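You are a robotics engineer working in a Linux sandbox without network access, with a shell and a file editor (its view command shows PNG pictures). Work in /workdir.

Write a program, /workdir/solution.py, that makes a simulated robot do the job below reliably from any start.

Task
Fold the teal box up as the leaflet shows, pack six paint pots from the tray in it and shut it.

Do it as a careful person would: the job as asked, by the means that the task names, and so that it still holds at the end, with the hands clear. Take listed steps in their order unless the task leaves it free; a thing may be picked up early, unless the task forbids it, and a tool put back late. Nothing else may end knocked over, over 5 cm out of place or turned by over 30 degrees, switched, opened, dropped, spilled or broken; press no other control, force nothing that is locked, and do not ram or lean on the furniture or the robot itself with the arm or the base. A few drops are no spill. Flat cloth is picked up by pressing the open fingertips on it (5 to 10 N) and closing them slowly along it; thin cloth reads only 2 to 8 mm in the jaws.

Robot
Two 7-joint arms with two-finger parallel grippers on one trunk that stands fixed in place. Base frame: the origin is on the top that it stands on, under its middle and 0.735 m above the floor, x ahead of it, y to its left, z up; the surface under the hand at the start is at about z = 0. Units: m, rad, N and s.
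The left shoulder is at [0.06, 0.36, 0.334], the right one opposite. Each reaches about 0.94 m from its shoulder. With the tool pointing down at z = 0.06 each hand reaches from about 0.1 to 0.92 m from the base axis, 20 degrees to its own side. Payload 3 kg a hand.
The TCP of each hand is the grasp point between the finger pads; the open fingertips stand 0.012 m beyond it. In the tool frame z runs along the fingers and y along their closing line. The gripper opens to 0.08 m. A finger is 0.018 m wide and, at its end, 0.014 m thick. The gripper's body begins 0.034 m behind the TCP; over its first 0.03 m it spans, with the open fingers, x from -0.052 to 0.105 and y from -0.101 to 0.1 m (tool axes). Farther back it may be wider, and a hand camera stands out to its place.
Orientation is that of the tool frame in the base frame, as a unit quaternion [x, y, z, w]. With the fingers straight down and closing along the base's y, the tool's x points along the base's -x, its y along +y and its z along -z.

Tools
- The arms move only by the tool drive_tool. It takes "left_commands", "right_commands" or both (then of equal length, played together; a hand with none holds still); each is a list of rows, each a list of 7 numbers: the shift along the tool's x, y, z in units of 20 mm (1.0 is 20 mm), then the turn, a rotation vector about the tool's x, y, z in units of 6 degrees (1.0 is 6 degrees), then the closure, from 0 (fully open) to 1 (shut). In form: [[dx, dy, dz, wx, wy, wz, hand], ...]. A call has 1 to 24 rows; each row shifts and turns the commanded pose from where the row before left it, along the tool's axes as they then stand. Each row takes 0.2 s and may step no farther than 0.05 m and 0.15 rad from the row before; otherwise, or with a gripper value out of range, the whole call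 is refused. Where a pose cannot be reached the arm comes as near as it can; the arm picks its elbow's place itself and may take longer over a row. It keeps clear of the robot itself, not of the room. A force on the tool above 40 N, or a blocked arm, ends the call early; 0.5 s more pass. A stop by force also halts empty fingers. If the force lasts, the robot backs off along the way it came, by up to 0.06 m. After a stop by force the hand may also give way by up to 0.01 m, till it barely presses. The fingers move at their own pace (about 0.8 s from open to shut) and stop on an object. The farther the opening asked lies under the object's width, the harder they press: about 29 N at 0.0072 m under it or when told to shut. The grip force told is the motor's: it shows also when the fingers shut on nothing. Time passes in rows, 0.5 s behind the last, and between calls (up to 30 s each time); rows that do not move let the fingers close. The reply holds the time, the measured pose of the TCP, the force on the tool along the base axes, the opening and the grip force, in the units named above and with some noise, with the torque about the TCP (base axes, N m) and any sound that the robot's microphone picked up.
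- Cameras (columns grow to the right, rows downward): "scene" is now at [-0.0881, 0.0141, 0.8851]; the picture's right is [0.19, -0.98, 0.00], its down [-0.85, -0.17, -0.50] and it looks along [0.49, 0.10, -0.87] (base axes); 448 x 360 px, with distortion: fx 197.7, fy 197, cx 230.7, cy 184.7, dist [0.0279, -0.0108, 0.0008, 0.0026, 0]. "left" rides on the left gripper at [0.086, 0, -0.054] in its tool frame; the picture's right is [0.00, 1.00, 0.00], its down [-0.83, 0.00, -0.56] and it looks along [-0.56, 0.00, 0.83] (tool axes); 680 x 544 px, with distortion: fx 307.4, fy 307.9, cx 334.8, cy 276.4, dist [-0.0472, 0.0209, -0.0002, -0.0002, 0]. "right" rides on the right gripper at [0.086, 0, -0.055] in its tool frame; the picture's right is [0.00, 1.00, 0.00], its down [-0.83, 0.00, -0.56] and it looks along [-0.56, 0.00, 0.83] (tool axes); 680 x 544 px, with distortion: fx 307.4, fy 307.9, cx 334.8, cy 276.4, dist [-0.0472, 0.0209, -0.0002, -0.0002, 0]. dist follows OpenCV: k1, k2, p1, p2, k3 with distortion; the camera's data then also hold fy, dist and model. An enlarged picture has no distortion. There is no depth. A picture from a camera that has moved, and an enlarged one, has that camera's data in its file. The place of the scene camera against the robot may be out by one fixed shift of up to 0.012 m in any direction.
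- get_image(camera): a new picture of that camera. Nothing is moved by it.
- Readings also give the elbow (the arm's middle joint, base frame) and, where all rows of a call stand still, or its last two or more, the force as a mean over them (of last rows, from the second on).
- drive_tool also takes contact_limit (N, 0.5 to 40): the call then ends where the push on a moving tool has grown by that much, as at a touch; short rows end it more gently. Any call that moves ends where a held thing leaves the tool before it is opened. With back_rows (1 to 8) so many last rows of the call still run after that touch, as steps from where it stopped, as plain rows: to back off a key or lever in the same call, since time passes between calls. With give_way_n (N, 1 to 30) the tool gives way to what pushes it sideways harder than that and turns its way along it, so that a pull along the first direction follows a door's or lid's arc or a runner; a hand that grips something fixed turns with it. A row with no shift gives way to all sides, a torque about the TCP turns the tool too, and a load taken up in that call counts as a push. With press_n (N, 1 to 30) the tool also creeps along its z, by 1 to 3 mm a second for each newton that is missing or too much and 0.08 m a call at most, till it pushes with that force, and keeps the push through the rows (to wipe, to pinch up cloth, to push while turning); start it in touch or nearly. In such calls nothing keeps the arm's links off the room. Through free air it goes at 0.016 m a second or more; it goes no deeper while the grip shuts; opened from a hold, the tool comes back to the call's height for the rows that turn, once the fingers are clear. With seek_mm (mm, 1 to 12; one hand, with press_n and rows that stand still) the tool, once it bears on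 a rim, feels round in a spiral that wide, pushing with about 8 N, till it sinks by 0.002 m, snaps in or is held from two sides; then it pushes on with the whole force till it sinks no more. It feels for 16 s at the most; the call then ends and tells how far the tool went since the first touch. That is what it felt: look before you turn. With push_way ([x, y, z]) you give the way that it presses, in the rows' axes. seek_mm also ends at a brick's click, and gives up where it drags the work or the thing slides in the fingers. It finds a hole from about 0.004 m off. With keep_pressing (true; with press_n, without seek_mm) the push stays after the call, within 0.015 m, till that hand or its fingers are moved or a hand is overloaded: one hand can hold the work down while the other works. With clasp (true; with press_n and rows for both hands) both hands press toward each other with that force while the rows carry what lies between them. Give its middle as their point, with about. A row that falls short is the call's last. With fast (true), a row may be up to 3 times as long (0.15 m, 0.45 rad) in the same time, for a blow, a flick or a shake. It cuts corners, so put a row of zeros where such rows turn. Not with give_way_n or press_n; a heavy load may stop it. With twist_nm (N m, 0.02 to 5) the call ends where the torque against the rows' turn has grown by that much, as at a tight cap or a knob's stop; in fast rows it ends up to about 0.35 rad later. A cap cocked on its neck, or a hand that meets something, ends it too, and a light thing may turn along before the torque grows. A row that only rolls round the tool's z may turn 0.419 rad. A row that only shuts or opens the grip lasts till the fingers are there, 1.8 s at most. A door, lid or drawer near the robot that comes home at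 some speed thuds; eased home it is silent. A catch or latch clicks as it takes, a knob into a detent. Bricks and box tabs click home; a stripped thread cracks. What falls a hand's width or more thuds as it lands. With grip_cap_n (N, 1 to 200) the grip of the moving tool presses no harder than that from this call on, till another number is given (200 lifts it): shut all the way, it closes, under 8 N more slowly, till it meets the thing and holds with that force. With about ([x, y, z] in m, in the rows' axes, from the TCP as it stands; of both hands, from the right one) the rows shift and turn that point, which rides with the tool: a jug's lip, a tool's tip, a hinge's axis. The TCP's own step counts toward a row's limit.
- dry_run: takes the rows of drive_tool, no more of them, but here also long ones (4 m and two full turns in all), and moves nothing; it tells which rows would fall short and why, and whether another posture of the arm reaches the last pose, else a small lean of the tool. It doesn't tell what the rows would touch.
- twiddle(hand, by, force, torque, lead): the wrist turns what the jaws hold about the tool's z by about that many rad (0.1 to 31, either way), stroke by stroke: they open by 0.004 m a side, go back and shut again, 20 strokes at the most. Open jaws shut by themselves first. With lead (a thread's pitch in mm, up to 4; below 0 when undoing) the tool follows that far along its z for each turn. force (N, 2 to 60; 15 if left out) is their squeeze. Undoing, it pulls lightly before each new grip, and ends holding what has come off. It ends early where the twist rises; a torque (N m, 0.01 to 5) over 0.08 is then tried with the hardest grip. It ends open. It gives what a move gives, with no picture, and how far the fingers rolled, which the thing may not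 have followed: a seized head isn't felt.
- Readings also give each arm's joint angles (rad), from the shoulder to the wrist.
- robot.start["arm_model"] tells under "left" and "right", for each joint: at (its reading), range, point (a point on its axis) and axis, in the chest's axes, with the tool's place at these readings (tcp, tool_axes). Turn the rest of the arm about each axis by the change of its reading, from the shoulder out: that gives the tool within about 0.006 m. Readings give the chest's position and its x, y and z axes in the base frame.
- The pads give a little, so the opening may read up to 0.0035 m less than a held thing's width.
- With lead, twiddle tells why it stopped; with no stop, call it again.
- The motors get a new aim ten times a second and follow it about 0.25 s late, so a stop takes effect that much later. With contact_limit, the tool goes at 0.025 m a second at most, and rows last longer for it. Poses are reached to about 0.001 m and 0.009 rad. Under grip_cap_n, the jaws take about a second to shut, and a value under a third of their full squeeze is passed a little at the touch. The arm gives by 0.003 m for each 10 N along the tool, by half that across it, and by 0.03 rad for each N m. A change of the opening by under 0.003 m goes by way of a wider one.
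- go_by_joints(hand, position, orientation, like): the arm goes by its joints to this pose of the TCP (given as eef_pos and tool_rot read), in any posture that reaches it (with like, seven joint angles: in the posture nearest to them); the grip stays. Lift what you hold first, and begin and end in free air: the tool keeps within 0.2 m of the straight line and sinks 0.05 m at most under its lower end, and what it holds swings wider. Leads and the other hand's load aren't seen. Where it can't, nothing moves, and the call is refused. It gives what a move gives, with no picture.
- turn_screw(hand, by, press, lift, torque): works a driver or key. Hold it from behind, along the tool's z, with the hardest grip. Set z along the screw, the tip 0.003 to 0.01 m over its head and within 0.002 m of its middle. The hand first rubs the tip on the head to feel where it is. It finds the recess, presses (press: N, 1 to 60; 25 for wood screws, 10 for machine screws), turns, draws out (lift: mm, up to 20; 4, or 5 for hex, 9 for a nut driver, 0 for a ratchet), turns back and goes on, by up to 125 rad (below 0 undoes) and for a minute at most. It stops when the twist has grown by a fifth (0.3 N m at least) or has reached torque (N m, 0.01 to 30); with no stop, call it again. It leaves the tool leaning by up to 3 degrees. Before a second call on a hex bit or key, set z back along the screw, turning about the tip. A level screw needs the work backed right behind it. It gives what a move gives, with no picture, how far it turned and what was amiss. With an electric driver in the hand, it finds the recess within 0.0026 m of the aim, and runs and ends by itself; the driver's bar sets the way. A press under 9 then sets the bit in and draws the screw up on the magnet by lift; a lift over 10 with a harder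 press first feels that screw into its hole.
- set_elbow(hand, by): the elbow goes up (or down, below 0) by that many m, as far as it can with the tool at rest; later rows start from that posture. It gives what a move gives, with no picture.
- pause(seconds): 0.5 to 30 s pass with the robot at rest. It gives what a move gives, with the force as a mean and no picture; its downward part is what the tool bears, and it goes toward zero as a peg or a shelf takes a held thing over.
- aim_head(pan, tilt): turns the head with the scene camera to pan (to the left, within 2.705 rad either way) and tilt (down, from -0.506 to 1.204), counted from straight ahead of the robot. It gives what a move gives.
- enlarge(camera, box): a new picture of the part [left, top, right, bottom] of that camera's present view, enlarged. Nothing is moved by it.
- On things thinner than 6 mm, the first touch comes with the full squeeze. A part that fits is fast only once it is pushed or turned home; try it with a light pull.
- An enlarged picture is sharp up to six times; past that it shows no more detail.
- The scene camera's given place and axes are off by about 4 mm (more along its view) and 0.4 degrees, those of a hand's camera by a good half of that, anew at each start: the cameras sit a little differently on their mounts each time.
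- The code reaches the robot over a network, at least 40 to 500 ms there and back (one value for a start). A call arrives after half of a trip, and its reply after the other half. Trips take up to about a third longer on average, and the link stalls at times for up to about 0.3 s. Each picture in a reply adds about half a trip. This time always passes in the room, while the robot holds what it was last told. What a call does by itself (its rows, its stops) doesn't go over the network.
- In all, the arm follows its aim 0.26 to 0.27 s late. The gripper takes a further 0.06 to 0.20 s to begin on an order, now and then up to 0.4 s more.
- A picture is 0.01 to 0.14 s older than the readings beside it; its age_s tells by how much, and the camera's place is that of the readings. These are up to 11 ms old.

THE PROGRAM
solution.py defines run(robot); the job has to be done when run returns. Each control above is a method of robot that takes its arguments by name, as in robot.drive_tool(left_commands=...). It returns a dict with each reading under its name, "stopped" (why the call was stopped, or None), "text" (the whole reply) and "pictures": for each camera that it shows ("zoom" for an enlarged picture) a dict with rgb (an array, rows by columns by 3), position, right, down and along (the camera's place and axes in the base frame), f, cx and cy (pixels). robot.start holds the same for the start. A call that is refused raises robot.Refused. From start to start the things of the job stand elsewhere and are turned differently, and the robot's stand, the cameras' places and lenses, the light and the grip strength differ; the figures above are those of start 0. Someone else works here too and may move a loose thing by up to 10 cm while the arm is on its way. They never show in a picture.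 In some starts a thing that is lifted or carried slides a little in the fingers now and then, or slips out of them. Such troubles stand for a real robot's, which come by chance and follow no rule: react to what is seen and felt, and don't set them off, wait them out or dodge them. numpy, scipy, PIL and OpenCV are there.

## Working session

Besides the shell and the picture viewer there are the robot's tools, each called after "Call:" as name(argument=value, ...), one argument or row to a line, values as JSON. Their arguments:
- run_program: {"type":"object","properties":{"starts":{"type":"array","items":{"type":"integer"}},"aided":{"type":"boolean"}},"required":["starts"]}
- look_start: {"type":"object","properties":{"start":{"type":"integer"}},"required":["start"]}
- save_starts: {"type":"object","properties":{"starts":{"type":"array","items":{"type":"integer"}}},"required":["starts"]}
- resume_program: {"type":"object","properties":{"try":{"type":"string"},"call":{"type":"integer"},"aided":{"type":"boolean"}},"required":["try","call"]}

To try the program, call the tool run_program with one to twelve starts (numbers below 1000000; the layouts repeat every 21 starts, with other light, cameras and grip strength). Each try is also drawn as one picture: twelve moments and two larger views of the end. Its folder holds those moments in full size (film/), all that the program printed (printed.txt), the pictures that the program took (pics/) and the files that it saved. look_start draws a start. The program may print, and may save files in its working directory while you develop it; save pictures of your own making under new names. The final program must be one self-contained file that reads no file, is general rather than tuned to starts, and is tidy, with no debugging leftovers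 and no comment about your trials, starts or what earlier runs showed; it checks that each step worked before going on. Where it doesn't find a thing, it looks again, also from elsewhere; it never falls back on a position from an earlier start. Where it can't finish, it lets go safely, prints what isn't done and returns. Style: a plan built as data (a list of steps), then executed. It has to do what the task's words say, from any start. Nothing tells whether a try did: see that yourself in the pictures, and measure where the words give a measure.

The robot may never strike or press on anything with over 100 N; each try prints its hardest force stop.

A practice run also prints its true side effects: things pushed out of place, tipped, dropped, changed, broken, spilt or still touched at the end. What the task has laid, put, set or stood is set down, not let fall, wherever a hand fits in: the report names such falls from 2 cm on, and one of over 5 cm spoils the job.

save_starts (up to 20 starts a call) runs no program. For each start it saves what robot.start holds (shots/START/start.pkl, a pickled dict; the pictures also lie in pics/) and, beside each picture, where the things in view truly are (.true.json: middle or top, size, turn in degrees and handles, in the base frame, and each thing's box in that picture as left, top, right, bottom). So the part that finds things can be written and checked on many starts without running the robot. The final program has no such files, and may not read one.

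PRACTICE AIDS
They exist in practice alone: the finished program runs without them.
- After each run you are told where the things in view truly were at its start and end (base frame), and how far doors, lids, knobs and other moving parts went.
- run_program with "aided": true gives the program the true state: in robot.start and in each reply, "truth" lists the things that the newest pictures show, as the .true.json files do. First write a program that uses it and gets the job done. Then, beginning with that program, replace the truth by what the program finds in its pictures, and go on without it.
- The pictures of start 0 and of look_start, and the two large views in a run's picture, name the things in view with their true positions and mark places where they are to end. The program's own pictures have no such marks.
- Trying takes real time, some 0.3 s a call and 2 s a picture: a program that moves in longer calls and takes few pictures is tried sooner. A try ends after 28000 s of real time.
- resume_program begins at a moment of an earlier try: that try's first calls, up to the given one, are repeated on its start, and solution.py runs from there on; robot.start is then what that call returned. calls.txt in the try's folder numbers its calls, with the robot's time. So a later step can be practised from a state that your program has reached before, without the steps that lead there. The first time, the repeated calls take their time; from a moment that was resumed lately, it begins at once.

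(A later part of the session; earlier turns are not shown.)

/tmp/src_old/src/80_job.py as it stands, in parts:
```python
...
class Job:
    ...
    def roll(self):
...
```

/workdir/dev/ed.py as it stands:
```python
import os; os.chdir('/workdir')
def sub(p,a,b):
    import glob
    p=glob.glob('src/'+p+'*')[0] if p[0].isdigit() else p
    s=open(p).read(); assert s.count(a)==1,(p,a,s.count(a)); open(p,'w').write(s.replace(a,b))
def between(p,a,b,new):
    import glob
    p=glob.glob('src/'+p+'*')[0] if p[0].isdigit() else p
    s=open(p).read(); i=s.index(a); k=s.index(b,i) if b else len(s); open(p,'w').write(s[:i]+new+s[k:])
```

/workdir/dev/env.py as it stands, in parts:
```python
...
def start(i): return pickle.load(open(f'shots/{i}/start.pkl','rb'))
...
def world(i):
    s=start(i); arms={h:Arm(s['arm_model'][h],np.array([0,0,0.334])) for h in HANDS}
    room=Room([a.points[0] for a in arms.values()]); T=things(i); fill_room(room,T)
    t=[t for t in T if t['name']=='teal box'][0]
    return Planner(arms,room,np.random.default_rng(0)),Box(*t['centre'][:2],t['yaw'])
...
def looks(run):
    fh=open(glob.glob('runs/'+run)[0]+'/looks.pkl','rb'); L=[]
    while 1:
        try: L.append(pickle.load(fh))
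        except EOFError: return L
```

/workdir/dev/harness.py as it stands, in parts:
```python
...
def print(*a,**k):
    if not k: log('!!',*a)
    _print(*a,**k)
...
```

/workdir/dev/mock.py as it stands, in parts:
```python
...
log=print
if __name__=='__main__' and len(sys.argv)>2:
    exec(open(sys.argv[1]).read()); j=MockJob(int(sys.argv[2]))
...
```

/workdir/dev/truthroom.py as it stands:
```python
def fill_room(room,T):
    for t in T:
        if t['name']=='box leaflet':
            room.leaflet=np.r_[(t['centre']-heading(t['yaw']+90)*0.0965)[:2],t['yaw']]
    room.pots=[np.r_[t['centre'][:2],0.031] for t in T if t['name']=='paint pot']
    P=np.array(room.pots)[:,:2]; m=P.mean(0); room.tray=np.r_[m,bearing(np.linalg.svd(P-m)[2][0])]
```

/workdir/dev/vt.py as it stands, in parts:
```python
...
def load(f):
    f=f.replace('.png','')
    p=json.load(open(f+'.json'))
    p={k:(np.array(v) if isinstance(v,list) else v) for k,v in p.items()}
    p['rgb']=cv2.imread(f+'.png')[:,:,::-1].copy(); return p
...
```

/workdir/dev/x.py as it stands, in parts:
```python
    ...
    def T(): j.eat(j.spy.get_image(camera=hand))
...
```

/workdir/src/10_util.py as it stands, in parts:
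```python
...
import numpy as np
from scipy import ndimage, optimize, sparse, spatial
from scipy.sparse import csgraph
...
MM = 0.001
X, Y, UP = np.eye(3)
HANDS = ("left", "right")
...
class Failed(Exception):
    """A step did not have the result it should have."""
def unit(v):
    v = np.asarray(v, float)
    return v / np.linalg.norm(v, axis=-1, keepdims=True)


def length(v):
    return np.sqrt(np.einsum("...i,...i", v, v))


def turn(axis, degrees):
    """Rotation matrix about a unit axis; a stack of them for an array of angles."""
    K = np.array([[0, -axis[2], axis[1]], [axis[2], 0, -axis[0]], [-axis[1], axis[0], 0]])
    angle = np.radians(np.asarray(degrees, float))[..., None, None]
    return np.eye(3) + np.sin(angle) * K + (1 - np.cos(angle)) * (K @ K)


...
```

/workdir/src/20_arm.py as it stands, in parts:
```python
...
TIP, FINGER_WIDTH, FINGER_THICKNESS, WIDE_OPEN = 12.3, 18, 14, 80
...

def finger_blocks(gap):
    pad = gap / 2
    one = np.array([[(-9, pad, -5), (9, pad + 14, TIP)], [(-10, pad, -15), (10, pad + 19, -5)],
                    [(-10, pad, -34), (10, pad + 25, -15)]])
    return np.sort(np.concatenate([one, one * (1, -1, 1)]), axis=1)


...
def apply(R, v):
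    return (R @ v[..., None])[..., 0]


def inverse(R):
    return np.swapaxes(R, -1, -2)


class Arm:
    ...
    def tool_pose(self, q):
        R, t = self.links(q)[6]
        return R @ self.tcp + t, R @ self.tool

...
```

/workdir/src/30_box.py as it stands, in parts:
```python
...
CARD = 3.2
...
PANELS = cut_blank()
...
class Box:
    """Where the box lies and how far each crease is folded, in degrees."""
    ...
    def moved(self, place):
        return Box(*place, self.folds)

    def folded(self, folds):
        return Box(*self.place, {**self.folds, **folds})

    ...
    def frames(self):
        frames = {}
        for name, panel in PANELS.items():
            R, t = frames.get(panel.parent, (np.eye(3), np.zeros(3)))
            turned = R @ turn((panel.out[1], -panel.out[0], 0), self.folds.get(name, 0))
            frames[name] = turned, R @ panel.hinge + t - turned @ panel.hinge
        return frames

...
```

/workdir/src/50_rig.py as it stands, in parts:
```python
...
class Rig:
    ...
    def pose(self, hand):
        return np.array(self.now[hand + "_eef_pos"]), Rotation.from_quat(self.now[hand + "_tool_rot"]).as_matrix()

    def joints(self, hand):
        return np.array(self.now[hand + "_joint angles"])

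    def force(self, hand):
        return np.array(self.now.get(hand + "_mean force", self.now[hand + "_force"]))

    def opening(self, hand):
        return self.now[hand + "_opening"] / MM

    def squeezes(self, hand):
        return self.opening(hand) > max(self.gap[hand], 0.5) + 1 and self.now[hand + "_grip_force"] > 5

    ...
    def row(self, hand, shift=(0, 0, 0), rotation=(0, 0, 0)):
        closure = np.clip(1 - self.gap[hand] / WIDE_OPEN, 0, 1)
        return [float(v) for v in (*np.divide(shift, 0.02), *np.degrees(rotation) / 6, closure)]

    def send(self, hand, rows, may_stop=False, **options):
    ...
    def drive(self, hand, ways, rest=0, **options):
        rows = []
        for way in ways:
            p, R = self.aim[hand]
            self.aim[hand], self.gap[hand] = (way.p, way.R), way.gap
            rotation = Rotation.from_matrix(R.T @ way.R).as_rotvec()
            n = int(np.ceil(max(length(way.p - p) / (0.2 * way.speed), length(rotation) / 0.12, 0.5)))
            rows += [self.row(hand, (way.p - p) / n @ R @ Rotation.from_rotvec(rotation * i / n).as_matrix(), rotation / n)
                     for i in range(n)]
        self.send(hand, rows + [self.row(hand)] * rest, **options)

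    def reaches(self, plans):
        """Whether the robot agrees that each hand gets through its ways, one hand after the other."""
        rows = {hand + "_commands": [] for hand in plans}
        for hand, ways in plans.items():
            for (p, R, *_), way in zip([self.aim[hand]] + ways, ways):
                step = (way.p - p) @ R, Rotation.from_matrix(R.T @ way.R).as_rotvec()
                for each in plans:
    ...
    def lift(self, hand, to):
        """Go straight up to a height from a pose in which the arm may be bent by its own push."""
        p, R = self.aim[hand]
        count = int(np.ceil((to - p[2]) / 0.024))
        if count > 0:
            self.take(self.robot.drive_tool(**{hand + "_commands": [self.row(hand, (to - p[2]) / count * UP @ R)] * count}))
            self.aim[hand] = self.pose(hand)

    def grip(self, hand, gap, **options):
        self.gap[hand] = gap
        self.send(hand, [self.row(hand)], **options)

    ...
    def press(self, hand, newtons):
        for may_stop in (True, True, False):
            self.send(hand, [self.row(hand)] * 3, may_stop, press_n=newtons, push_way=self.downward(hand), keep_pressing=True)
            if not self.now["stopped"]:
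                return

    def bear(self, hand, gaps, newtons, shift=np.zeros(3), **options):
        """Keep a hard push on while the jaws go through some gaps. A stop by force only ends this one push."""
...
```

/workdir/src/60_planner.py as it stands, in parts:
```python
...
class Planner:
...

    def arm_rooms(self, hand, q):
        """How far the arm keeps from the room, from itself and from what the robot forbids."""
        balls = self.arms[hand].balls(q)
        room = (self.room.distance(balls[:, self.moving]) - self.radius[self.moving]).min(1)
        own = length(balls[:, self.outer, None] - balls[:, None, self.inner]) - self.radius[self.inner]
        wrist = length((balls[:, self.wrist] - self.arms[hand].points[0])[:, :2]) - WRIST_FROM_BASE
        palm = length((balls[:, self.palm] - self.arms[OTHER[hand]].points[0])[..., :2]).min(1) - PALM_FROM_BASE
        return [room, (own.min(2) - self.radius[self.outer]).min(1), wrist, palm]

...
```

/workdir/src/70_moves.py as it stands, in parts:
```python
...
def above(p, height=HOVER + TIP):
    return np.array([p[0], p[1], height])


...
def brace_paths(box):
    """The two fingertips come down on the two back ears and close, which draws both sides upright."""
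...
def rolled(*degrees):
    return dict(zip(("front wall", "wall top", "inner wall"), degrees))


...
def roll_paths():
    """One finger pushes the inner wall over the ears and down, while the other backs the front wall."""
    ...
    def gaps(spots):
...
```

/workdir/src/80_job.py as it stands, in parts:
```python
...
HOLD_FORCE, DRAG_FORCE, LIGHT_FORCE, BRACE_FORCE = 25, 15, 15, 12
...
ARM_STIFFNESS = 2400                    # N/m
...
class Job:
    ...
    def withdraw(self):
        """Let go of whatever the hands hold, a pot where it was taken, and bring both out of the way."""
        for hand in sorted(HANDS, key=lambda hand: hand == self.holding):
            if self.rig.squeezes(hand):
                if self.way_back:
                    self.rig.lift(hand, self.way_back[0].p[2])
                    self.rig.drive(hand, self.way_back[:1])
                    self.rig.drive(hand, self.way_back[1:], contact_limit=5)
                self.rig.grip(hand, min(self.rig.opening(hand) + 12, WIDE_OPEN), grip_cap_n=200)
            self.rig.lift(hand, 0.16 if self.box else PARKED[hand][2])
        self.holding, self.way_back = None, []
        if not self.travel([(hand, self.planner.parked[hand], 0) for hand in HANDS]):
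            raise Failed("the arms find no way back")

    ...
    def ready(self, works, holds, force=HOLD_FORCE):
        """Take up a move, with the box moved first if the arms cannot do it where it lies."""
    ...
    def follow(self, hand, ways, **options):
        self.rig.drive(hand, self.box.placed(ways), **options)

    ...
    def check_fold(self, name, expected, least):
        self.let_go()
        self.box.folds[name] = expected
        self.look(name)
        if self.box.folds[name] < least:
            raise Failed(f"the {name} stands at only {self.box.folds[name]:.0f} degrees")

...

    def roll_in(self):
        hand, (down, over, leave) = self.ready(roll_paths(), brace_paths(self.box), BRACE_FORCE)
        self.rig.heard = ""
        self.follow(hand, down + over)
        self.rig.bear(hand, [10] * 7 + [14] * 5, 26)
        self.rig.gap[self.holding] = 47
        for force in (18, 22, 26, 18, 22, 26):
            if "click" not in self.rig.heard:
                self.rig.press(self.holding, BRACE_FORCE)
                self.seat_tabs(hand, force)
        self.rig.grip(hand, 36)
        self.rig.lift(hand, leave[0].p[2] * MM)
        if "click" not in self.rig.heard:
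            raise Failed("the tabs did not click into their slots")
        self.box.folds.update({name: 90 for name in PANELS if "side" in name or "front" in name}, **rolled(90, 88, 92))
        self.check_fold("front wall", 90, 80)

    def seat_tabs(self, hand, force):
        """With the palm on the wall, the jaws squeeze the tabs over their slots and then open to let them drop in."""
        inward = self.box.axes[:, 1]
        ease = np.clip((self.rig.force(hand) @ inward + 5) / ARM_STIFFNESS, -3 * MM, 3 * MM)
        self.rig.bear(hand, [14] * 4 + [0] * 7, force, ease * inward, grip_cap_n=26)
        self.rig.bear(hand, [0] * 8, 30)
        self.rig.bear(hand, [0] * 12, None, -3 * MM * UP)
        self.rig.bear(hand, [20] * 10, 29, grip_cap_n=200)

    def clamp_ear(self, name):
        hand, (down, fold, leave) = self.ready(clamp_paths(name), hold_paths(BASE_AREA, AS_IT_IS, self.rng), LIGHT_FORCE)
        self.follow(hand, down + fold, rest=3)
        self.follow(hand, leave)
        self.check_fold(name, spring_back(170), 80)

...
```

```bash
cd /workdir && python3 - <<'E'
exec(open('/workdir/dev/ed.py').read())
between('80','    def roll_in(self','    def clamp_ear','''    def roll_in(self):
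        hand, (down, over, leave) = self.ready(roll_paths(), brace_paths(self.box), BRACE_FORCE)
        self.rig.heard = ""
        self.follow(hand, down + over[:-1])
        self.follow(hand, over[-1:], rest=5, may_stop=True)
        self.rig.gap[self.holding] = 47
        for squeeze in (12, 16, 9, 20, 12, 16, 9, 12):
            if "click" not in self.rig.heard:
                self.rig.press(self.holding, BRACE_FORCE)
                self.seat_tabs(hand, squeeze)
        latched = "click" in self.rig.heard
        self.rig.grip(hand, 36 if latched else 70, grip_cap_n=200)
        self.rig.lift(hand, leave[0].p[2] * MM)
        if not latched:
            raise Failed("the tabs did not click into their slots")
        self.box.folds.update({name: 90 for name in PANELS if "side" in name or "front" in name}, **rolled(90, 88, 92))
        self.check_fold("front wall", 90, 80)

    def seat_tabs(self, hand, squeeze):
        """The jaws lightly squeeze the tabs over their slots, and the palm presses the wall down until they drop in."""
        inward = self.box.axes[:, 1]
        self.rig.bear(hand, [24] * 4, None, (20 - self.rig.opening(hand)) / 2 * MM * inward)
        self.rig.bear(hand, [24] * 7, None, (27.5 * MM - self.rig.pose(hand)[0][2]) * UP)
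        self.rig.bear(hand, [0] * 10, None, -5 * MM * inward, grip_cap_n=squeeze)
        for newtons in (8, 8, 14, 20, 25, 30, 30):
            ease = np.clip((self.rig.force(hand) @ inward + 1) / ARM_STIFFNESS, -3 * MM, 3 * MM)
            self.rig.bear(hand, [0] * 8, newtons, ease * inward)
        self.rig.bear(hand, [18] * 6, 28)
        self.rig.bear(hand, [18] * 6, 2)

''')
sub('80','''            if self.rig.squeezes(hand):
                if self.way_back:
                    self.rig.lift(hand, self.way_back[0].p[2])
                    self.rig.drive(hand, self.way_back[:1])
                    self.rig.drive(hand, self.way_back[1:], contact_limit=5)
                self.rig.grip(hand, min(self.rig.opening(hand) + 12, WIDE_OPEN), grip_cap_n=200)
''','''            if self.way_back and self.rig.squeezes(hand):
                self.rig.lift(hand, self.way_back[0].p[2])
                self.rig.drive(hand, self.way_back[:1])
                self.rig.drive(hand, self.way_back[1:], contact_limit=5)
                self.rig.grip(hand, self.rig.opening(hand) + 12)
            elif CARD / 2 < self.rig.opening(hand) < 38:
                self.rig.grip(hand, min(4 * self.rig.opening(hand) + 12, 70), grip_cap_n=200)
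''')
sub('50','''        self.send(hand, rows + [self.row(hand)] * rest, **options)
''','''        try:
            self.send(hand, rows + [self.row(hand)] * rest, **options)
        except Failed as stop:
            if not (self.gap[hand] and "left the tool" in str(stop)):       # card may slide out of jaws that are ajar
                raise
            passed = np.argmin([length(way.p - self.aim[hand][0]) for way in ways])
            self.drive(hand, ways[passed + 1:] or ways[-1:], rest, **options)
''')
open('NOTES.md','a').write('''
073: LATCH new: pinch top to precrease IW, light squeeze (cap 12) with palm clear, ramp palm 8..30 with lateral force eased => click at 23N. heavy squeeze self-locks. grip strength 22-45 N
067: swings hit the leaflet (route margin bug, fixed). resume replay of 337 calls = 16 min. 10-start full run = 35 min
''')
E
ls runs/067_start27/pics | head -12; ls runs/067_start27/pics | wc -l; cat runs/067_start27/pics/$(ls runs/067_start27/pics | grep left.json | head -1); echo; cat runs/067_start27/pics/$(ls runs/067_start27/pics | grep zoom.json | head -1); cat dev/mont.py dev/base.py; python3 - <<'E'
exec(open('/workdir/dev/env.py').read())
s=start(0); print({k:(v if k!='rgb' else v.shape) for k,v in s['pictures']['scene'].items()})
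for r in sorted(glob.glob('runs/06[567]*')):
    L=looks(r[5:]); print(r,len(L),L[-1]['step'],L[-1]['pics'],len(glob.glob(r+'/pics/*.png')))
E
```

```text
000_left.json
000_left.png
000_right.json
000_right.png
000_scene.json
000_scene.png
004_scene.json
004_scene.png
005_zoom.json
005_zoom.png
006_zoom.json
006_zoom.png
588
{"position": [0.4685, 0.0794, 0.3693], "right": [-0.0013, 1.0, -0.0011], "down": [0.8267, 0.0017, 0.5627], "along": [0.5627, -0.0002, -0.8267], "f": 307.4, "cx": 334.8, "cy": 276.4, "fy": 307.9, "dist": [-0.0472, 0.0209, -0.0002, -0.0002, 0], "model": "radial", "age_s": 0.018}
{"position": [-0.0939, 0.0204, 0.8814], "right": [0.2951, -0.9555, 0.0], "down": [-0.8511, -0.2629, -0.4545], "along": [0.4342, 0.1341, -0.8908], "f": 401.4, "cx": 292.2, "cy": 101.8, "age_s": 0.022}import sys,glob,cv2,numpy as np,os
# usage: mont.py run cols scale pattern...
run=sorted(glob.glob('/workdir/runs/'+sys.argv[1]+'*'))[-1]; cols=int(sys.argv[2]); w=int(sys.argv[3])
fs=[f for p in sys.argv[4:] for f in sorted(glob.glob(run+'/'+p))]
ims=[]
for f in fs:
    im=cv2.imread(f); im=cv2.resize(im,(w,int(w*0.8)),interpolation=cv2.INTER_AREA if im.shape[1]>w else cv2.INTER_CUBIC)
    im=(255*(im/255.)**0.7).astype(np.uint8)
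    cv2.putText(im,os.path.basename(f)[:-4],(3,14),0,0.45,(0,255,255),1); ims.append(im)
while len(ims)%cols: ims.append(ims[0]*0)
cv2.imwrite('/workdir/my/m.jpg',np.vstack([np.hstack(ims[i:i+cols]) for i in range(0,len(ims),cols)]),[1,88]); print(len(fs))
import numpy as np, cv2, pickle, os, json, time
from scipy.spatial.transform import Rotation as Rot
np.set_printoptions(suppress=True,precision=4,linewidth=200)
def unit(v):
    v=np.asarray(v,float); return v/np.linalg.norm(v)
def frame(z,x):
    z=unit(z); x=np.asarray(x,float); x=unit(x-z*(x@z)); return np.column_stack([x,np.cross(z,x),z])
def Rz(a): return Rot.from_euler('z',a).as_matrix()
def project(p,P):
    d=np.asarray(P,float)-p['position']; z=d@p['along']
    x=(d@p['right'])/z; y=(d@p['down'])/z
    if p.get('dist') is not None:
        k1,k2,p1,p2,k3=p['dist']; r2=x*x+y*y; g=1+k1*r2+k2*r2*r2+k3*r2**3
        x,y=x*g+2*p1*x*y+p2*(r2+2*x*x), y*g+p1*(r2+2*y*y)+2*p2*x*y
    return np.stack([p['cx']+p['f']*x,p['cy']+p.get('fy',p['f'])*y],-1)
_LOG=None
def log(*a):
    global _LOG
    if _LOG is None: _LOG=open('log.txt','w')
    print(*a,file=_LOG,flush=True)
{'position': array([-0.088,  0.014,  0.885]), 'right': array([ 0.193, -0.981,  0.   ]), 'down': array([-0.85 , -0.167, -0.5  ]), 'along': array([ 0.491,  0.097, -0.866]), 'f': 197.7, 'cx': 230.7, 'cy': 184.7, 'fy': 197.0, 'dist': array([ 0.028, -0.011,  0.001,  0.003,  0.   ]), 'model': 'radial', 'age_s': 0.036, 'rgb': (360, 448, 3)}
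runs/065_start0 8 1 [23, 24, 25] 29
runs/065_start13 6 1 [17, 18, 19] 23
runs/065_start14 93 26 [242] 246
runs/065_start8 4 1 [11, 12, 13] 17
runs/066_start13 19 2 [55, 56, 57] 61
runs/066_start8 21 2 [61, 62, 63] 67
runs/067_start21 44 12 [131, 132, 133, 134] 138
runs/067_start22 23 3 [70, 71, 72] 76
runs/067_start23 22 4 [66, 67, 68] 72
runs/067_start26 58 12 [174, 175, 176] 180
runs/067_start27 109 27 [288, 289, 290] 294
runs/067_start33 56 12 [169, 170, 171] 175
runs/067_start34 50 12 [150, 151, 152] 156
runs/067_start35 41 12 [122, 123, 124, 125] 129
runs/067_start37 54 12 [162, 163, 164] 168
runs/067_start8 100 27 [262, 263, 264] 268
```

```bash
cd /workdir && cat >> dev/env.py <<'E'
def picfiles(run): return sorted(glob.glob('runs/'+run+'/pics/*.png'),key=lambda f:int(os.path.basename(f).split('_')[0]))[3:]
def pic(f):
    p={k:np.array(v) if isinstance(v,list) else v for k,v in json.load(open(f[:-3]+'json')).items()}; p['rgb']=cv2.imread(f)[...,::-1].copy()
    c=os.path.basename(f)[:-4].split('_')[1]; return ('scene' if c=='zoom' else c),p
def montage(ims,cols,w,out='my/m.jpg',labels=None,gamma=0.8):
    o=[]
    for i,im in enumerate(ims):
        im=cv2.resize(im,(w,int(w*0.8)),interpolation=cv2.INTER_AREA if im.shape[1]>w else cv2.INTER_CUBIC)
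        if im.ndim==2: im=np.dstack([im]*3)
        im=(255*(im[...,::-1]/255.)**gamma).astype(np.uint8).copy()
        if labels: cv2.putText(im,str(labels[i]),(3,14),0,0.45,(0,255,255),1)
        o.append(im)
    while len(o)%cols: o.append(o[0]*0)
    cv2.imwrite(out,np.vstack([np.hstack(o[i:i+cols]) for i in range(0,len(o),cols)]),[1,88])
E
python3 - <<'E'
exec(open('/workdir/dev/env.py').read())
run='067_start27'; L=looks(run); F=picfiles(run); ims=[];lab=[]
for st in (3,6,11,15,20,27):
    l=[l for l in L if l['step']==st and l['args']][-1]
    for i in l['pics']: ims.append(pic(F[i])[1]['rgb']); lab.append('%d %s'%(st,l['args'][0]))
montage(ims,6,330,labels=lab)
E
```

```text
(no output)
```

View /workdir/my/m.jpg

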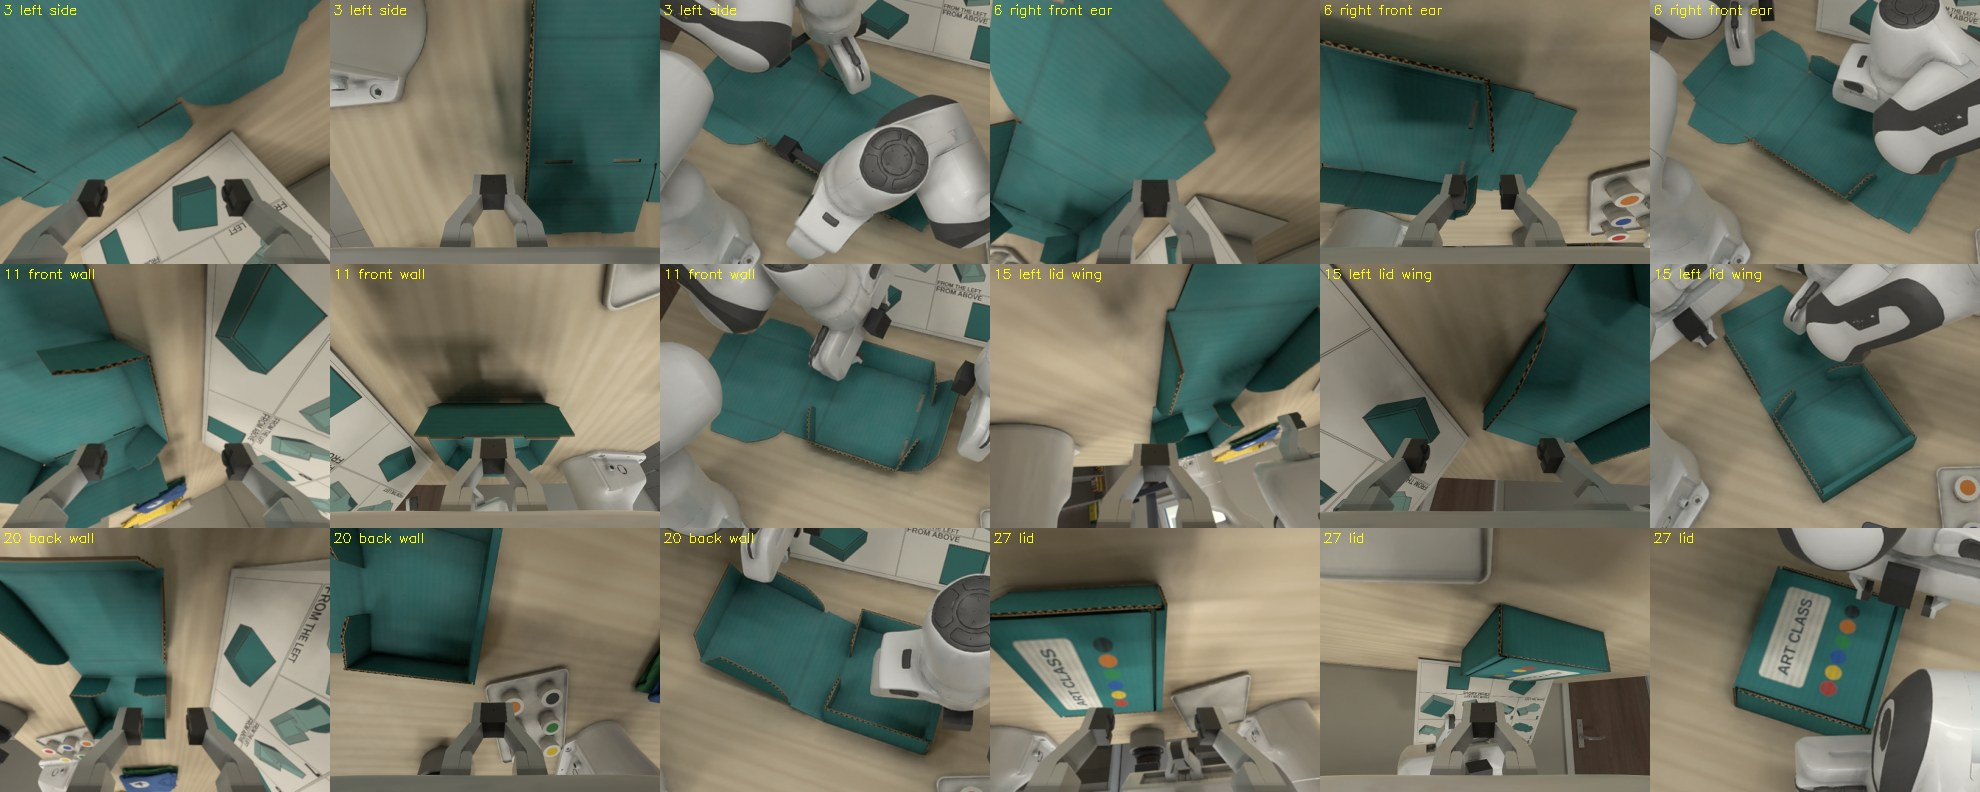

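```bash
cd /workdir && python3 - <<'E'
exec(open('/workdir/dev/env.py').read())
ims=[];lab=[]
for r in ('067_start8','067_start22','067_start23','067_start26','067_start33','067_start35'):
    l=looks(r)[0]; F=picfiles(r)
    for i in l['pics'][1:]: c,p=pic(F[i]); ims.append(p['rgb']); lab.append(r[9:])
    print(r,p['position'],p['f'])
montage(ims,6,330,labels=lab,gamma=1)
E
```

```text
067_start8 [-0.094  0.02   0.881] 929.8
067_start22 [-0.094  0.02   0.881] 996.8
067_start23 [-0.094  0.02   0.881] 914.3
067_start26 [-0.094  0.02   0.881] 1171.1
067_start33 [-0.094  0.021  0.881] 1128.3
067_start35 [-0.094  0.02   0.881] 1133.6
```

View /workdir/my/m.jpg

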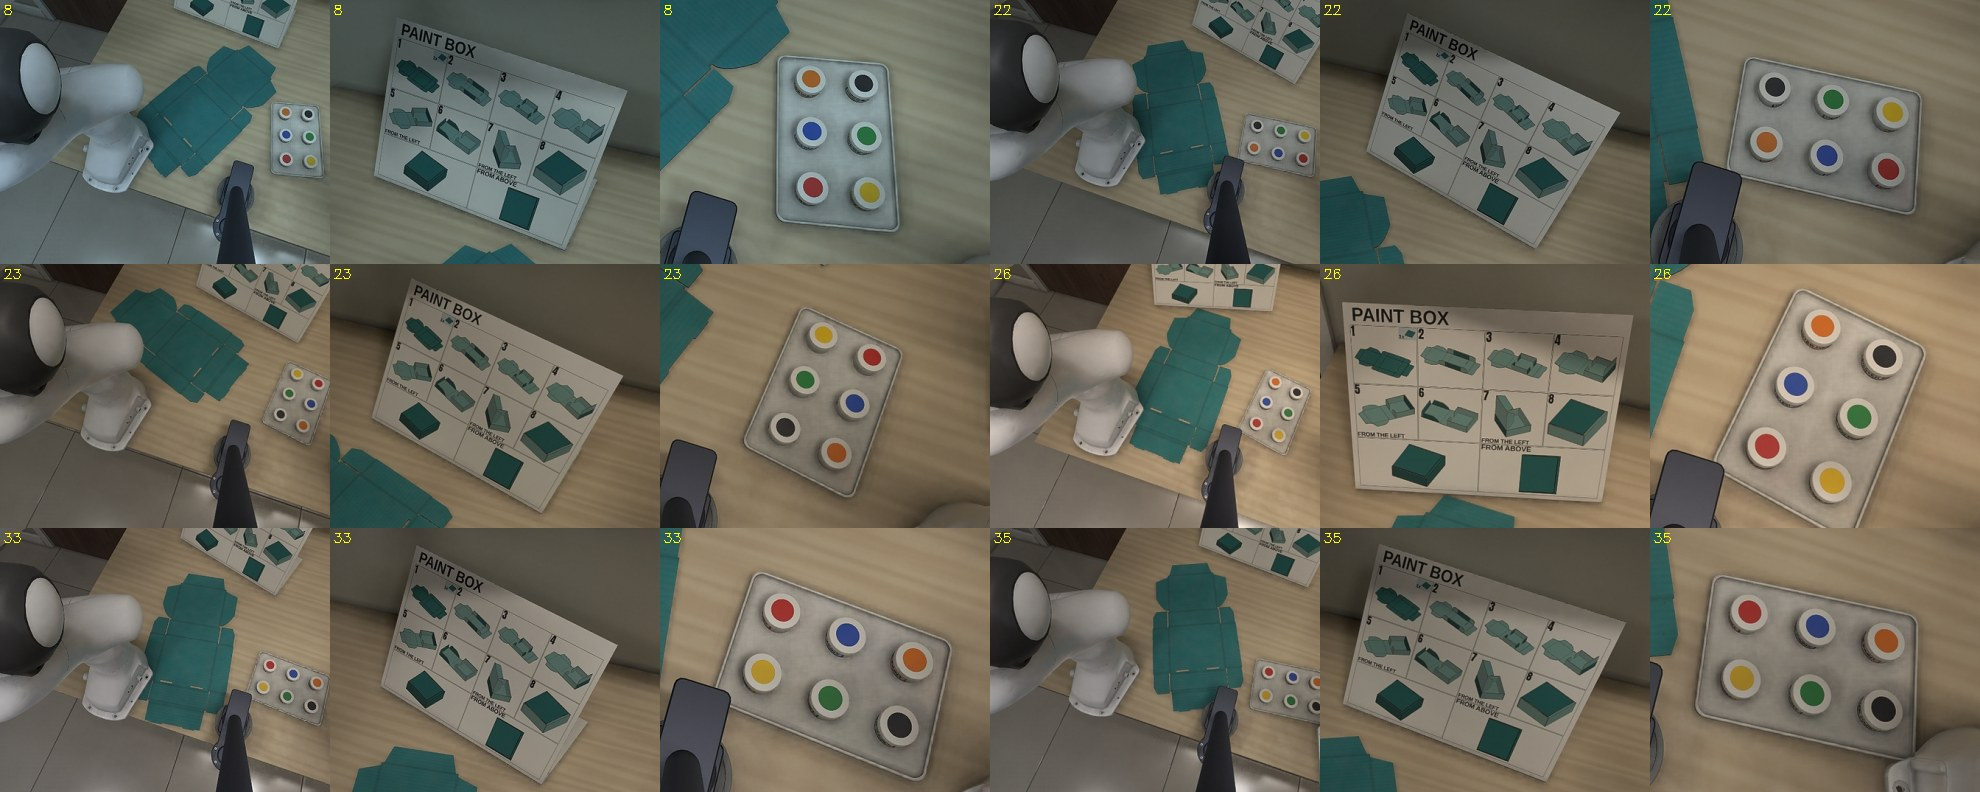

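```bash
cd /workdir && cat > src/40_vision.py <<'E'


# ---------------------------------------------------------------- seeing

CAMERAS = ("scene", "left", "right")
FOLDS = list(PANELS)[1:]
MOUNT_DOUBT = np.array([(7, 7, 9, 7, 7, 7)] + [(2.3, 2.3, 3.5, 4, 4, 4)] * 2) / 1000       # shift and turn, m and rad
EDGE_DOUBT = 2.5                # pixels; generous, since neighbours on one edge err alike


class View:
    """A picture without its distortion, where its camera stood, and which pixels the robot does not hide."""

    def __init__(self, camera, picture, mount, balls):
        self.camera, self.f, self.centre = CAMERAS.index(camera), picture["f"], np.array([picture["cx"], picture["cy"]])
        self.told = np.array(picture["position"]), np.column_stack([picture[axis] for axis in ("right", "down", "along")])
        self.correct(mount)
        rgb = np.asarray(picture["rgb"], np.float32)
        clear = np.ones(rgb.shape[:2], np.float32)
        if picture.get("dist") is not None:
            lens, plain = (np.array([[self.f, 0, self.centre[0]], [0, fy, self.centre[1]], [0, 0, 1]]) for fy in (picture["fy"], self.f))
            rgb, clear = (cv2.undistort(image, lens, np.array(picture["dist"]), None, plain) for image in (rgb, clear))
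        self.rgb = rgb
        rays = self.rays(np.stack(np.meshgrid(*(np.arange(1.5, size, 4) for size in clear.shape[::-1])), -1))
        toward = balls[:, :3] - self.position
        hidden = (rays @ toward.T > np.sqrt(np.maximum(length(toward) ** 2 - balls[:, 3] ** 2, 0))).any(-1)
        clear = (clear > 0.99) & (cv2.resize(hidden.astype(np.float32), clear.shape[::-1]) < 0.5)
        self.clear = ndimage.binary_erosion(clear, iterations=3).astype(np.float32)
        red, green, blue = cv2.split(cv2.GaussianBlur(rgb, (0, 0), 0.7))
        self.greener = green - red
        self.tint = self.greener / (green + red + 12)
        self.teal = np.clip(5 * self.tint - 0.7, 0, 1) * (blue < 1.5 * green) * (blue > 0.55 * green)

    def correct(self, mount):
        position, axes = self.told
        self.position, self.axes = position + axes @ mount[:3], axes @ Rotation.from_rotvec(mount[3:]).as_matrix()

    def pixels(self, points):
        local = (points - self.position) @ self.axes
        return self.centre + self.f * local[..., :2] / np.maximum(local[..., 2:], 1e-3)

    def rays(self, pixels):
        return unit((pixels - self.centre) / self.f @ self.axes[:, :2].T + self.axes[:, 2])


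def sample(image, pixels):
    """The values of an image at a table of pixels; zero outside it."""
    return cv2.remap(image, pixels.astype(np.float32), None, cv2.INTER_LINEAR)


def best_place(layers, points, weights, middle, spread, rng):
    """The place on the table at which a weighted pattern of points gathers most from some (view, image) layers."""
    def score(places):
        cloud = points @ inverse(turn(UP, places[:, 2])) + (places * (1, 1, 0))[:, None]
        return sum(sample(image, view.pixels(cloud)) for view, image in layers) @ weights

    step = np.array([0.02, 0.02, 6])
    places = middle + spread * rng.uniform(-1, 1, (int(np.clip(4 * np.prod(spread / step), 500, 30000)), 3))
    for shrink in 0.6 ** np.arange(6):
        places = places[np.argsort(-score(places))[:60]]
        places = np.vstack([places, np.tile(places, (8, 1)) + rng.normal(0, 0.6 * shrink * step, (480, 3))])
    return places[np.argmax(score(places))]


def slabs():
    """Each panel as the planes around it, with which of them are teal, and as points on its edges, with their directions."""
    planes, teal, edges = [], [], []
    for index, (name, panel) in enumerate(PANELS.items()):
        starts, ends = panel.outline, np.roll(panel.outline, -1, 0)
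        outward = np.cross(unit(ends - starts), UP)
        outward *= np.sign(np.sum(outward * (starts - starts.mean(0)), 1))[:, None]
        creases = [other for fold, other in PANELS.items() if other.parent and name in (fold, other.parent)]
        rows = [((0, 0, 1, CARD), True), ((0, 0, -1, 0), True)]
        for a, b, normal in zip(starts, ends, outward):
            rows.append(((*normal, normal @ a), any(abs((a - c.hinge) @ c.out) + abs((b - c.hinge) @ c.out) < 1 for c in creases)))
            count = int(length(b - a) / 9)
            edges += [(index, *above(a + (b - a) * (i + 0.5) / count, z), *unit(b - a)) for i in range(count) for z in (0, CARD)]
        rows += rows[:1] * (10 - len(rows))
        planes.append([plane for plane, _ in rows])
        teal.append([painted for _, painted in rows])
    edges = np.array(edges)
    return np.array(planes), np.array(teal), edges[:, 0].astype(int), edges[:, 1:4], edges[:, 4:]


SLAB_PLANES, SLAB_TEAL, EDGE_PANEL, EDGE_POINTS, EDGE_DIRECTIONS = slabs()


def hangs_on(name, fold):
    return name is not None and (name == fold or hangs_on(PANELS[name].parent, fold))


MOVED_BY = np.array([[hangs_on(name, fold) for fold in FOLDS] for name in PANELS])

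# Points of the box at which teal should end in a view, their panels and pixels, the ways out of the teal and how far off it ends.
Edges = namedtuple("Edges", "points panels pixels normals misses")


class Sighting:
    """A state of the box, compared with the borders of the teal in some views."""

    def __init__(self, box, views, reach=4):
        self.box, self.views = box, views
        R, t = (np.array(column) for column in zip(*box.frames().values()))
        self.R, self.t = box.axes @ R, box.world(t)
        self.edges = [self.match(view, reach) for view in views]
        self.panels = np.concatenate([edges.panels for edges in self.edges])
        self.met = np.exp(-(np.concatenate([edges.misses for edges in self.edges]) / 3) ** 2)
        self.score, self.agreement = np.sum(self.met - 0.35), self.met.sum() / (len(self.met) + 10)

    def cast(self, view, pixels):
        """Which panel each pixel should show, or -1, and whether it should be teal."""
        normals = SLAB_PLANES[..., :3] @ inverse(self.R)
        ahead = SLAB_PLANES[..., 3] * MM + apply(normals, self.t - view.position)
        slope = normals.astype(np.float32) @ view.rays(pixels).T.astype(np.float32) + np.float32(1e-9)
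        depth = ahead[..., None].astype(np.float32) / slope
        entries = np.where(slope < 0, depth, 0)
        entry = entries.max(1)
        entry[entry >= np.where(slope < 0, np.inf, depth).min(1)] = np.inf
        panel, each = entry.argmin(0), np.arange(len(pixels))
        hit = np.isfinite(entry[panel, each])
        return np.where(hit, panel, -1), hit & SLAB_TEAL[panel, entries[panel, :, each].argmax(1)]

    def match(self, view, reach):
        points = apply(self.R[EDGE_PANEL], EDGE_POINTS * MM) + self.t[EDGE_PANEL]
        pixels = view.pixels(points)
        normals = unit(view.pixels(points + apply(self.R[EDGE_PANEL], EDGE_DIRECTIONS * MM)) - pixels + 1e-9) @ [[0, 1], [-1, 0]]
        seen = np.flatnonzero(sample(view.clear, pixels[None])[0] > 0.99)
        (panel, teal), (other_panel, other_teal) = (self.cast(view, pixels[seen] + side * normals[seen]) for side in (-0.4, 0.4))
        normals[seen[other_teal]] *= -1
        seen = seen[(teal != other_teal) & ((panel == EDGE_PANEL[seen]) | (other_panel == EDGE_PANEL[seen]))]
        seen = seen[self.cast(view, pixels[seen] - 3 * normals[seen])[1] & ~self.cast(view, pixels[seen] + 1.5 * normals[seen])[1]]
        steps = np.arange(-reach - 2, reach + 2.1, 0.5)
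        lines = pixels[:, None] + steps[:, None] * normals[:, None]
        greener, inside, clear = (sample(image, lines)[seen] for image in (view.greener, view.teal, view.clear))
        drop = greener[:, 1:-5] - greener[:, 5:-1]
        before, peak, after = drop[:, :-2], drop[:, 1:-1], drop[:, 2:]
        ends = ((peak >= before) & (peak > after) & (peak > 0.25 * greener[:, :-8]) & (inside[:, :-8] > 0.5)
                & (inside[:, 6:-2] < 0.8) & (clear[:, 4:-4] > 0.99))
        misses = np.where(ends, steps[4:-4] + (after - before) / (4 * np.maximum(2 * peak - before - after, 1e-6)), 1000)
        misses = misses[np.arange(len(seen)), abs(misses).argmin(1)]
        return Edges(points[seen], EDGE_PANEL[seen], pixels[seen], normals[seen], misses)

    def equations(self, tolerance):
        """The weighted misses, and how they change with the box's place, its folds and the cameras' mounts."""
        hinges = apply(self.R[1:], np.array([PANELS[name].hinge for name in FOLDS]) * MM) + self.t[1:]
        axes = apply(self.R[1:], np.cross([PANELS[name].out for name in FOLDS], UP))
        blocks = []
        for view, (points, panels, pixels, normals, misses) in zip(self.views, self.edges):
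            local = (points - view.position) @ view.axes
            slope = np.column_stack([view.f * normals, np.sum((view.centre - pixels) * normals, 1)]) / local[:, 2:]
            pull = slope @ view.axes.T
            yaw = np.cross(points - self.box.origin, pull)[:, 2]
            folds = np.sum(np.cross(points[:, None] - hinges, pull[:, None]) * axes, 2) * MOVED_BY[panels]
            mounts = np.zeros((len(points), 6 * len(CAMERAS)))
            mounts[:, 6 * view.camera:6 * view.camera + 6] = -np.hstack([slope, np.cross(local, slope)])
            weight = np.maximum(1 - (misses / tolerance) ** 2, 0) / EDGE_DOUBT
            blocks.append(weight[:, None] * np.column_stack([pull[:, :2], np.radians(yaw), np.radians(folds), mounts, misses]))
        table = np.vstack(blocks)
        return table[:, :-1], table[:, -1]


# A sighting at its best, how uncertain its place and folds are, and what is known of the mounts with it.
Fit = namedtuple("Fit", "sighting doubt mounts knowledge")


class Eyes:
    """Finds things in views, and learns from the box how each camera really sits on its mount."""

    def __init__(self, rng):
        self.rng = rng
        self.mounts, self.knowledge = np.zeros((len(CAMERAS), 6)), np.diag(MOUNT_DOUBT.ravel() ** -2)

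    def fit(self, box, views, reaches=(14, 10, 7, 5, 3, 3)):
        prior = np.concatenate([box.place, [box.folds.get(name, 0) for name in FOLDS], self.mounts.ravel()])
        doubt = np.array([0.02, 0.02, 5] + [10 if name in box.folds else 0.1 for name in FOLDS])
        known, state, own = linalg.block_diag(np.diag(doubt ** -2), self.knowledge), prior, len(doubt)
        for reach in (*reaches, None):
            box = Box(*state[:3], {name: angle for name, angle in zip(FOLDS, state[3:]) if name in box.folds})
            for view in views:
                view.correct(state[own:].reshape(-1, 6)[view.camera])
            if reach:
                J, misses = Sighting(box, views, reach).equations(reach)
                covariance = np.linalg.inv(J.T @ J + known)
                state = state + covariance @ (J.T @ misses + known @ (prior - state))
        return Fit(Sighting(box, views), np.sqrt(np.diag(covariance)[:own]), state[own:].reshape(-1, 6),
                   np.linalg.inv(covariance[own:, own:]))

    def find_box(self, box, views, spread, changed=()):
        """The best fit within a spread of places around the box. A fold that changed, or that fits badly, is tried at all angles."""
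        def better(*fits):
            return max(fits, key=lambda fit: fit.sighting.score)

        fit = self.fit(box, views)
        if fit.sighting.agreement < 0.8:
            layers = [(view, cv2.GaussianBlur((view.teal - 0.5) * view.clear, (0, 0), 2)) for view in views]
            points = box.local(box.points())[::7] * MM
            place = best_place(layers, points, np.ones(len(points)), box.place, np.array(spread), self.rng)
            fit = better(fit, self.fit(box.moved(place), views))
        for index, name in enumerate(FOLDS, 1):
            found = fit.sighting
            met = found.met[found.panels == index]
            if met.sum() < 0.5 * len(met) + (5 if name in changed else -3):
                boxes = [found.box.folded({name: angle}) for angle in range(0, 121, 4)]
                fit = better(fit, self.fit(max(boxes, key=lambda box: Sighting(box, views).score), views, (5, 3, 3)))
        return fit

    def learn(self, fit):
        self.mounts, self.knowledge = fit.mounts, fit.knowledge
E
python3 - <<'E'
exec(open('/workdir/dev/ed.py').read())
sub('10','from scipy import ndimage, optimize, sparse, spatial','from scipy import linalg, ndimage, optimize, spatial')
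sub('60','''    def arm_rooms(self''','''    def hiders(self, joints, gaps, camera):
        """Balls, each as centre and radius, around all of the robot that can stand in a camera's way."""
        balls = [(0, 0, 0.04, 0.06), (0.045, 0, 0.085, 0.045)] + [(-0.015, 0, z, 0.035) for z in np.arange(0.1, 0.6, 0.04)]
        for hand, arm in self.arms.items():
            (p,), (R,) = arm.tool_pose(joints[hand][None])
            balls += [(*arm.points[0][:2], z, 0.075) for z in (0.04, 0.12, 0.2)]
            balls += [(*p + R @ (0, side * (gaps[hand] / 2 + y), z) * MM, radius * MM)
                      for side in (-1, 1) for y, z, radius in FINGER_BALLS]
            if hand == camera:
                balls += [(*p + R @ (0, y, -55) * MM, 0.029) for y in range(-100, 101, 20)]
            else:
                balls += list(np.column_stack([arm.balls(joints[hand][None])[0], 1.1 * arm.radius]))
        return np.array(balls)

    def arm_rooms(self''')
sub('20','''

def finger_blocks(gap):''','''FINGER_BALLS = [(7, 5, 13), (10, -8, 14), (14, -20, 16), (15, -32, 18)]       # outward from the pad, along the tool, radius


def finger_blocks(gap):''')
E
cat > dev/v1.py <<'E'
exec(open('/workdir/dev/env.py').read())
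PL=world(0)[0]
def mkviews(l,F,eyes,which=None):
    V=[]
    for i in (l['pics'] if which is None else [l['pics'][k] for k in which]):
        c,p=pic(F[i]); n=l['now']
        V.append(View(c,p,eyes.mounts[CAMERAS.index(c)],PL.hiders({h:np.array(n[h+'_joint angles']) for h in HANDS},{h:n[h+'_opening']/MM for h in HANDS},c)))
    return V
def draw(s,k=1.5):
    out=[]
    for v,e in zip(s.views,s.edges):
        im=(v.rgb*(0.55+0.45*v.clear[...,None])).astype(np.uint8); z=900/im.shape[1]; im=cv2.resize(im,None,fx=z,fy=z,interpolation=cv2.INTER_CUBIC)
        for p,n,m in zip(e.pixels,e.normals,e.misses):
            a=tuple(np.round((p+.5)*z-.5).astype(int)); cv2.circle(im,a,3,(255,255,0) if abs(m)<k else (255,0,255) if abs(m)<100 else (255,0,0),-1)
        out.append(im)
    return out
if __name__=='__main__' and len(sys.argv)>2:
    run=sys.argv[1]; L=looks(run); F=picfiles(run); eyes=Eyes(np.random.default_rng(0)); ims=[]
    for k in map(int,sys.argv[2:]):
        l=L[k]; t=time.time(); V=mkviews(l,F,eyes); t1=time.time()
        f=eyes.fit(Box(*l['place'],{n:a for n,a in l['folds'].items() if a}),V); s=f.sighting
        print(k,l['step'],'%.2f %.2f'%(t1-t,time.time()-t1),'agree %.2f n%d'%(s.agreement,len(s.met)),(s.box.place-l['place'])*(1000,1000,1),f.doubt[:3]*(1000,1000,1),{n:round(a-l['folds'][n]) for n,a in s.box.folds.items()}); eyes.learn(f); ims+=draw(s)
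    montage(ims,3,620)
E
python3 dev/v1.py 067_start27 12 40
```

```text
Traceback (most recent call last):
  File "/workdir/dev/v1.py", line 1, in <module>
    exec(open('/workdir/dev/env.py').read())
    ~~~~^^^^^^^^^^^^^^^^^^^^^^^^^^^^^^^^^^^^
  File "<string>", line 3, in <module>
  File "/workdir/src/40_vision.py", line 85, in <module>
    SLAB_PLANES, SLAB_TEAL, EDGE_PANEL, EDGE_POINTS, EDGE_DIRECTIONS = slabs()
                                                                       ~~~~~^^
  File "/workdir/src/40_vision.py", line 77, in slabs
    edges += [(index, *above(a + (b - a) * (i + 0.5) / count, z), *unit(b - a)) for i in range(count) for z in (0, CARD)]
                       ^^^^^
NameError: name 'above' is not defined
```

View /workdir/my/m.jpg

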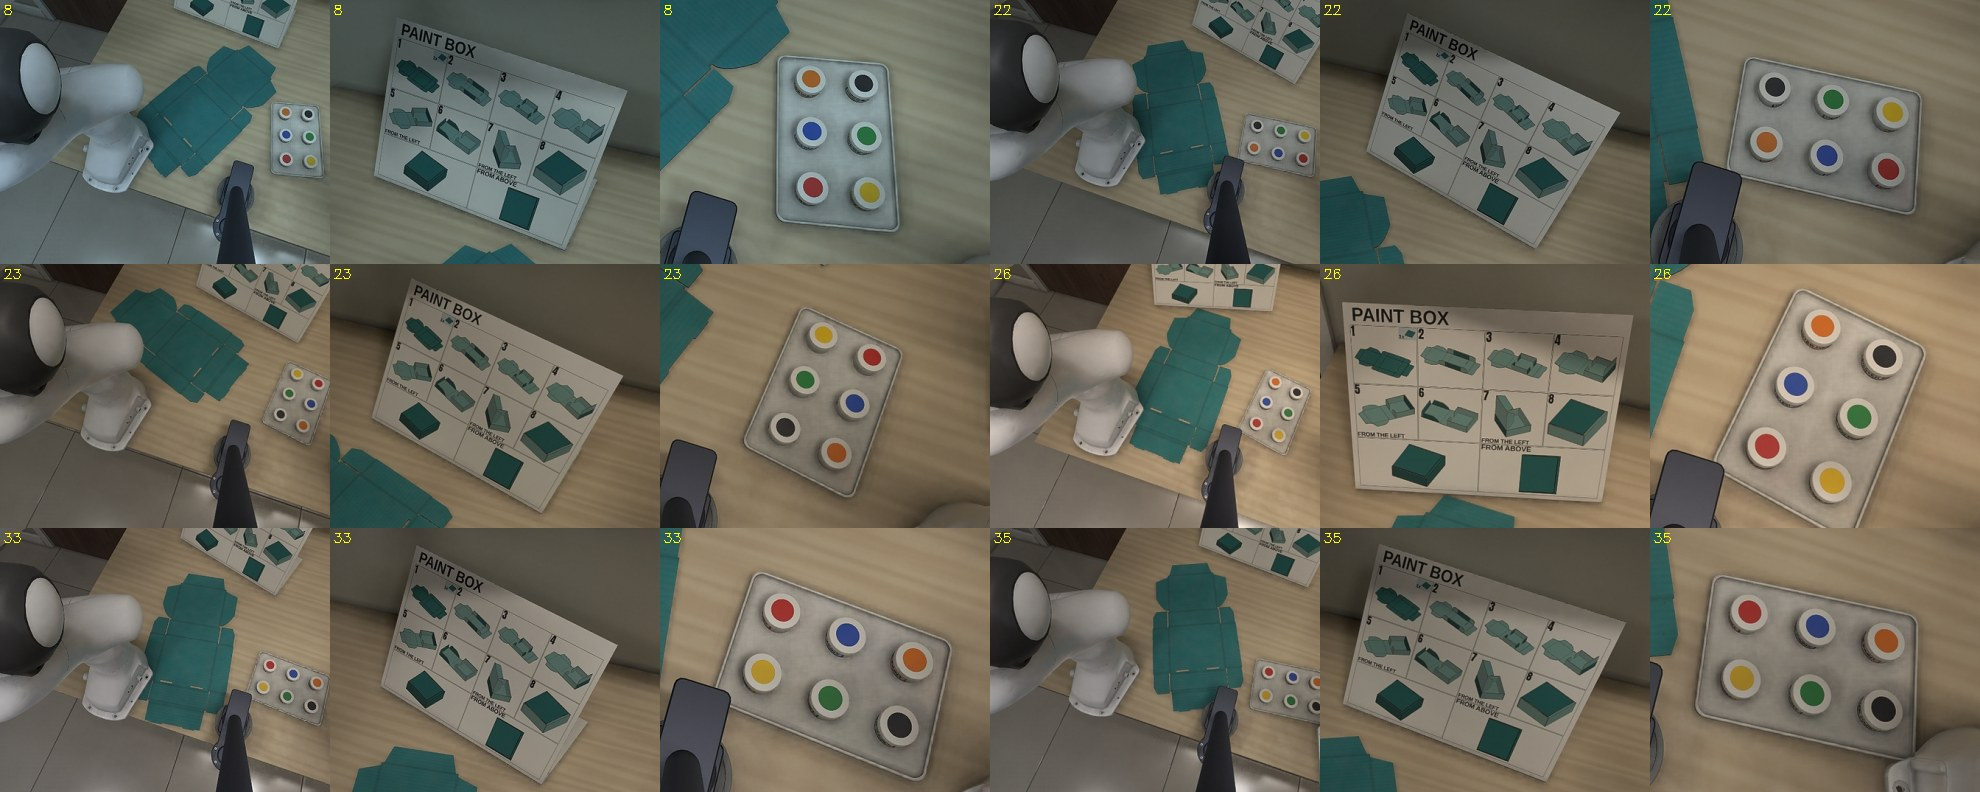

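```bash
cd /workdir && python3 - <<'E'
exec(open('/workdir/dev/ed.py').read())
sub('40','*above(a + (b - a) * (i + 0.5) / count, z),','*(a + (b - a) * (i + 0.5) / count)[:2], z,')
E
python3 dev/v1.py 067_start27 12 40
```

```text
12 2 0.10 0.06 agree 0.66 n255 [ 0.104 -0.716  0.33 ] [2.679 2.659 0.262] {}
40 10 0.09 0.06 agree 0.68 n262 [ 0.449 -1.22   0.094] [0.69  0.707 0.21 ] {'inner wall': -1, 'left side': 1, 'left front ear': 0, 'left back ear': 0, 'right side': 1, 'right front ear': 1, 'right back ear': 0}
```

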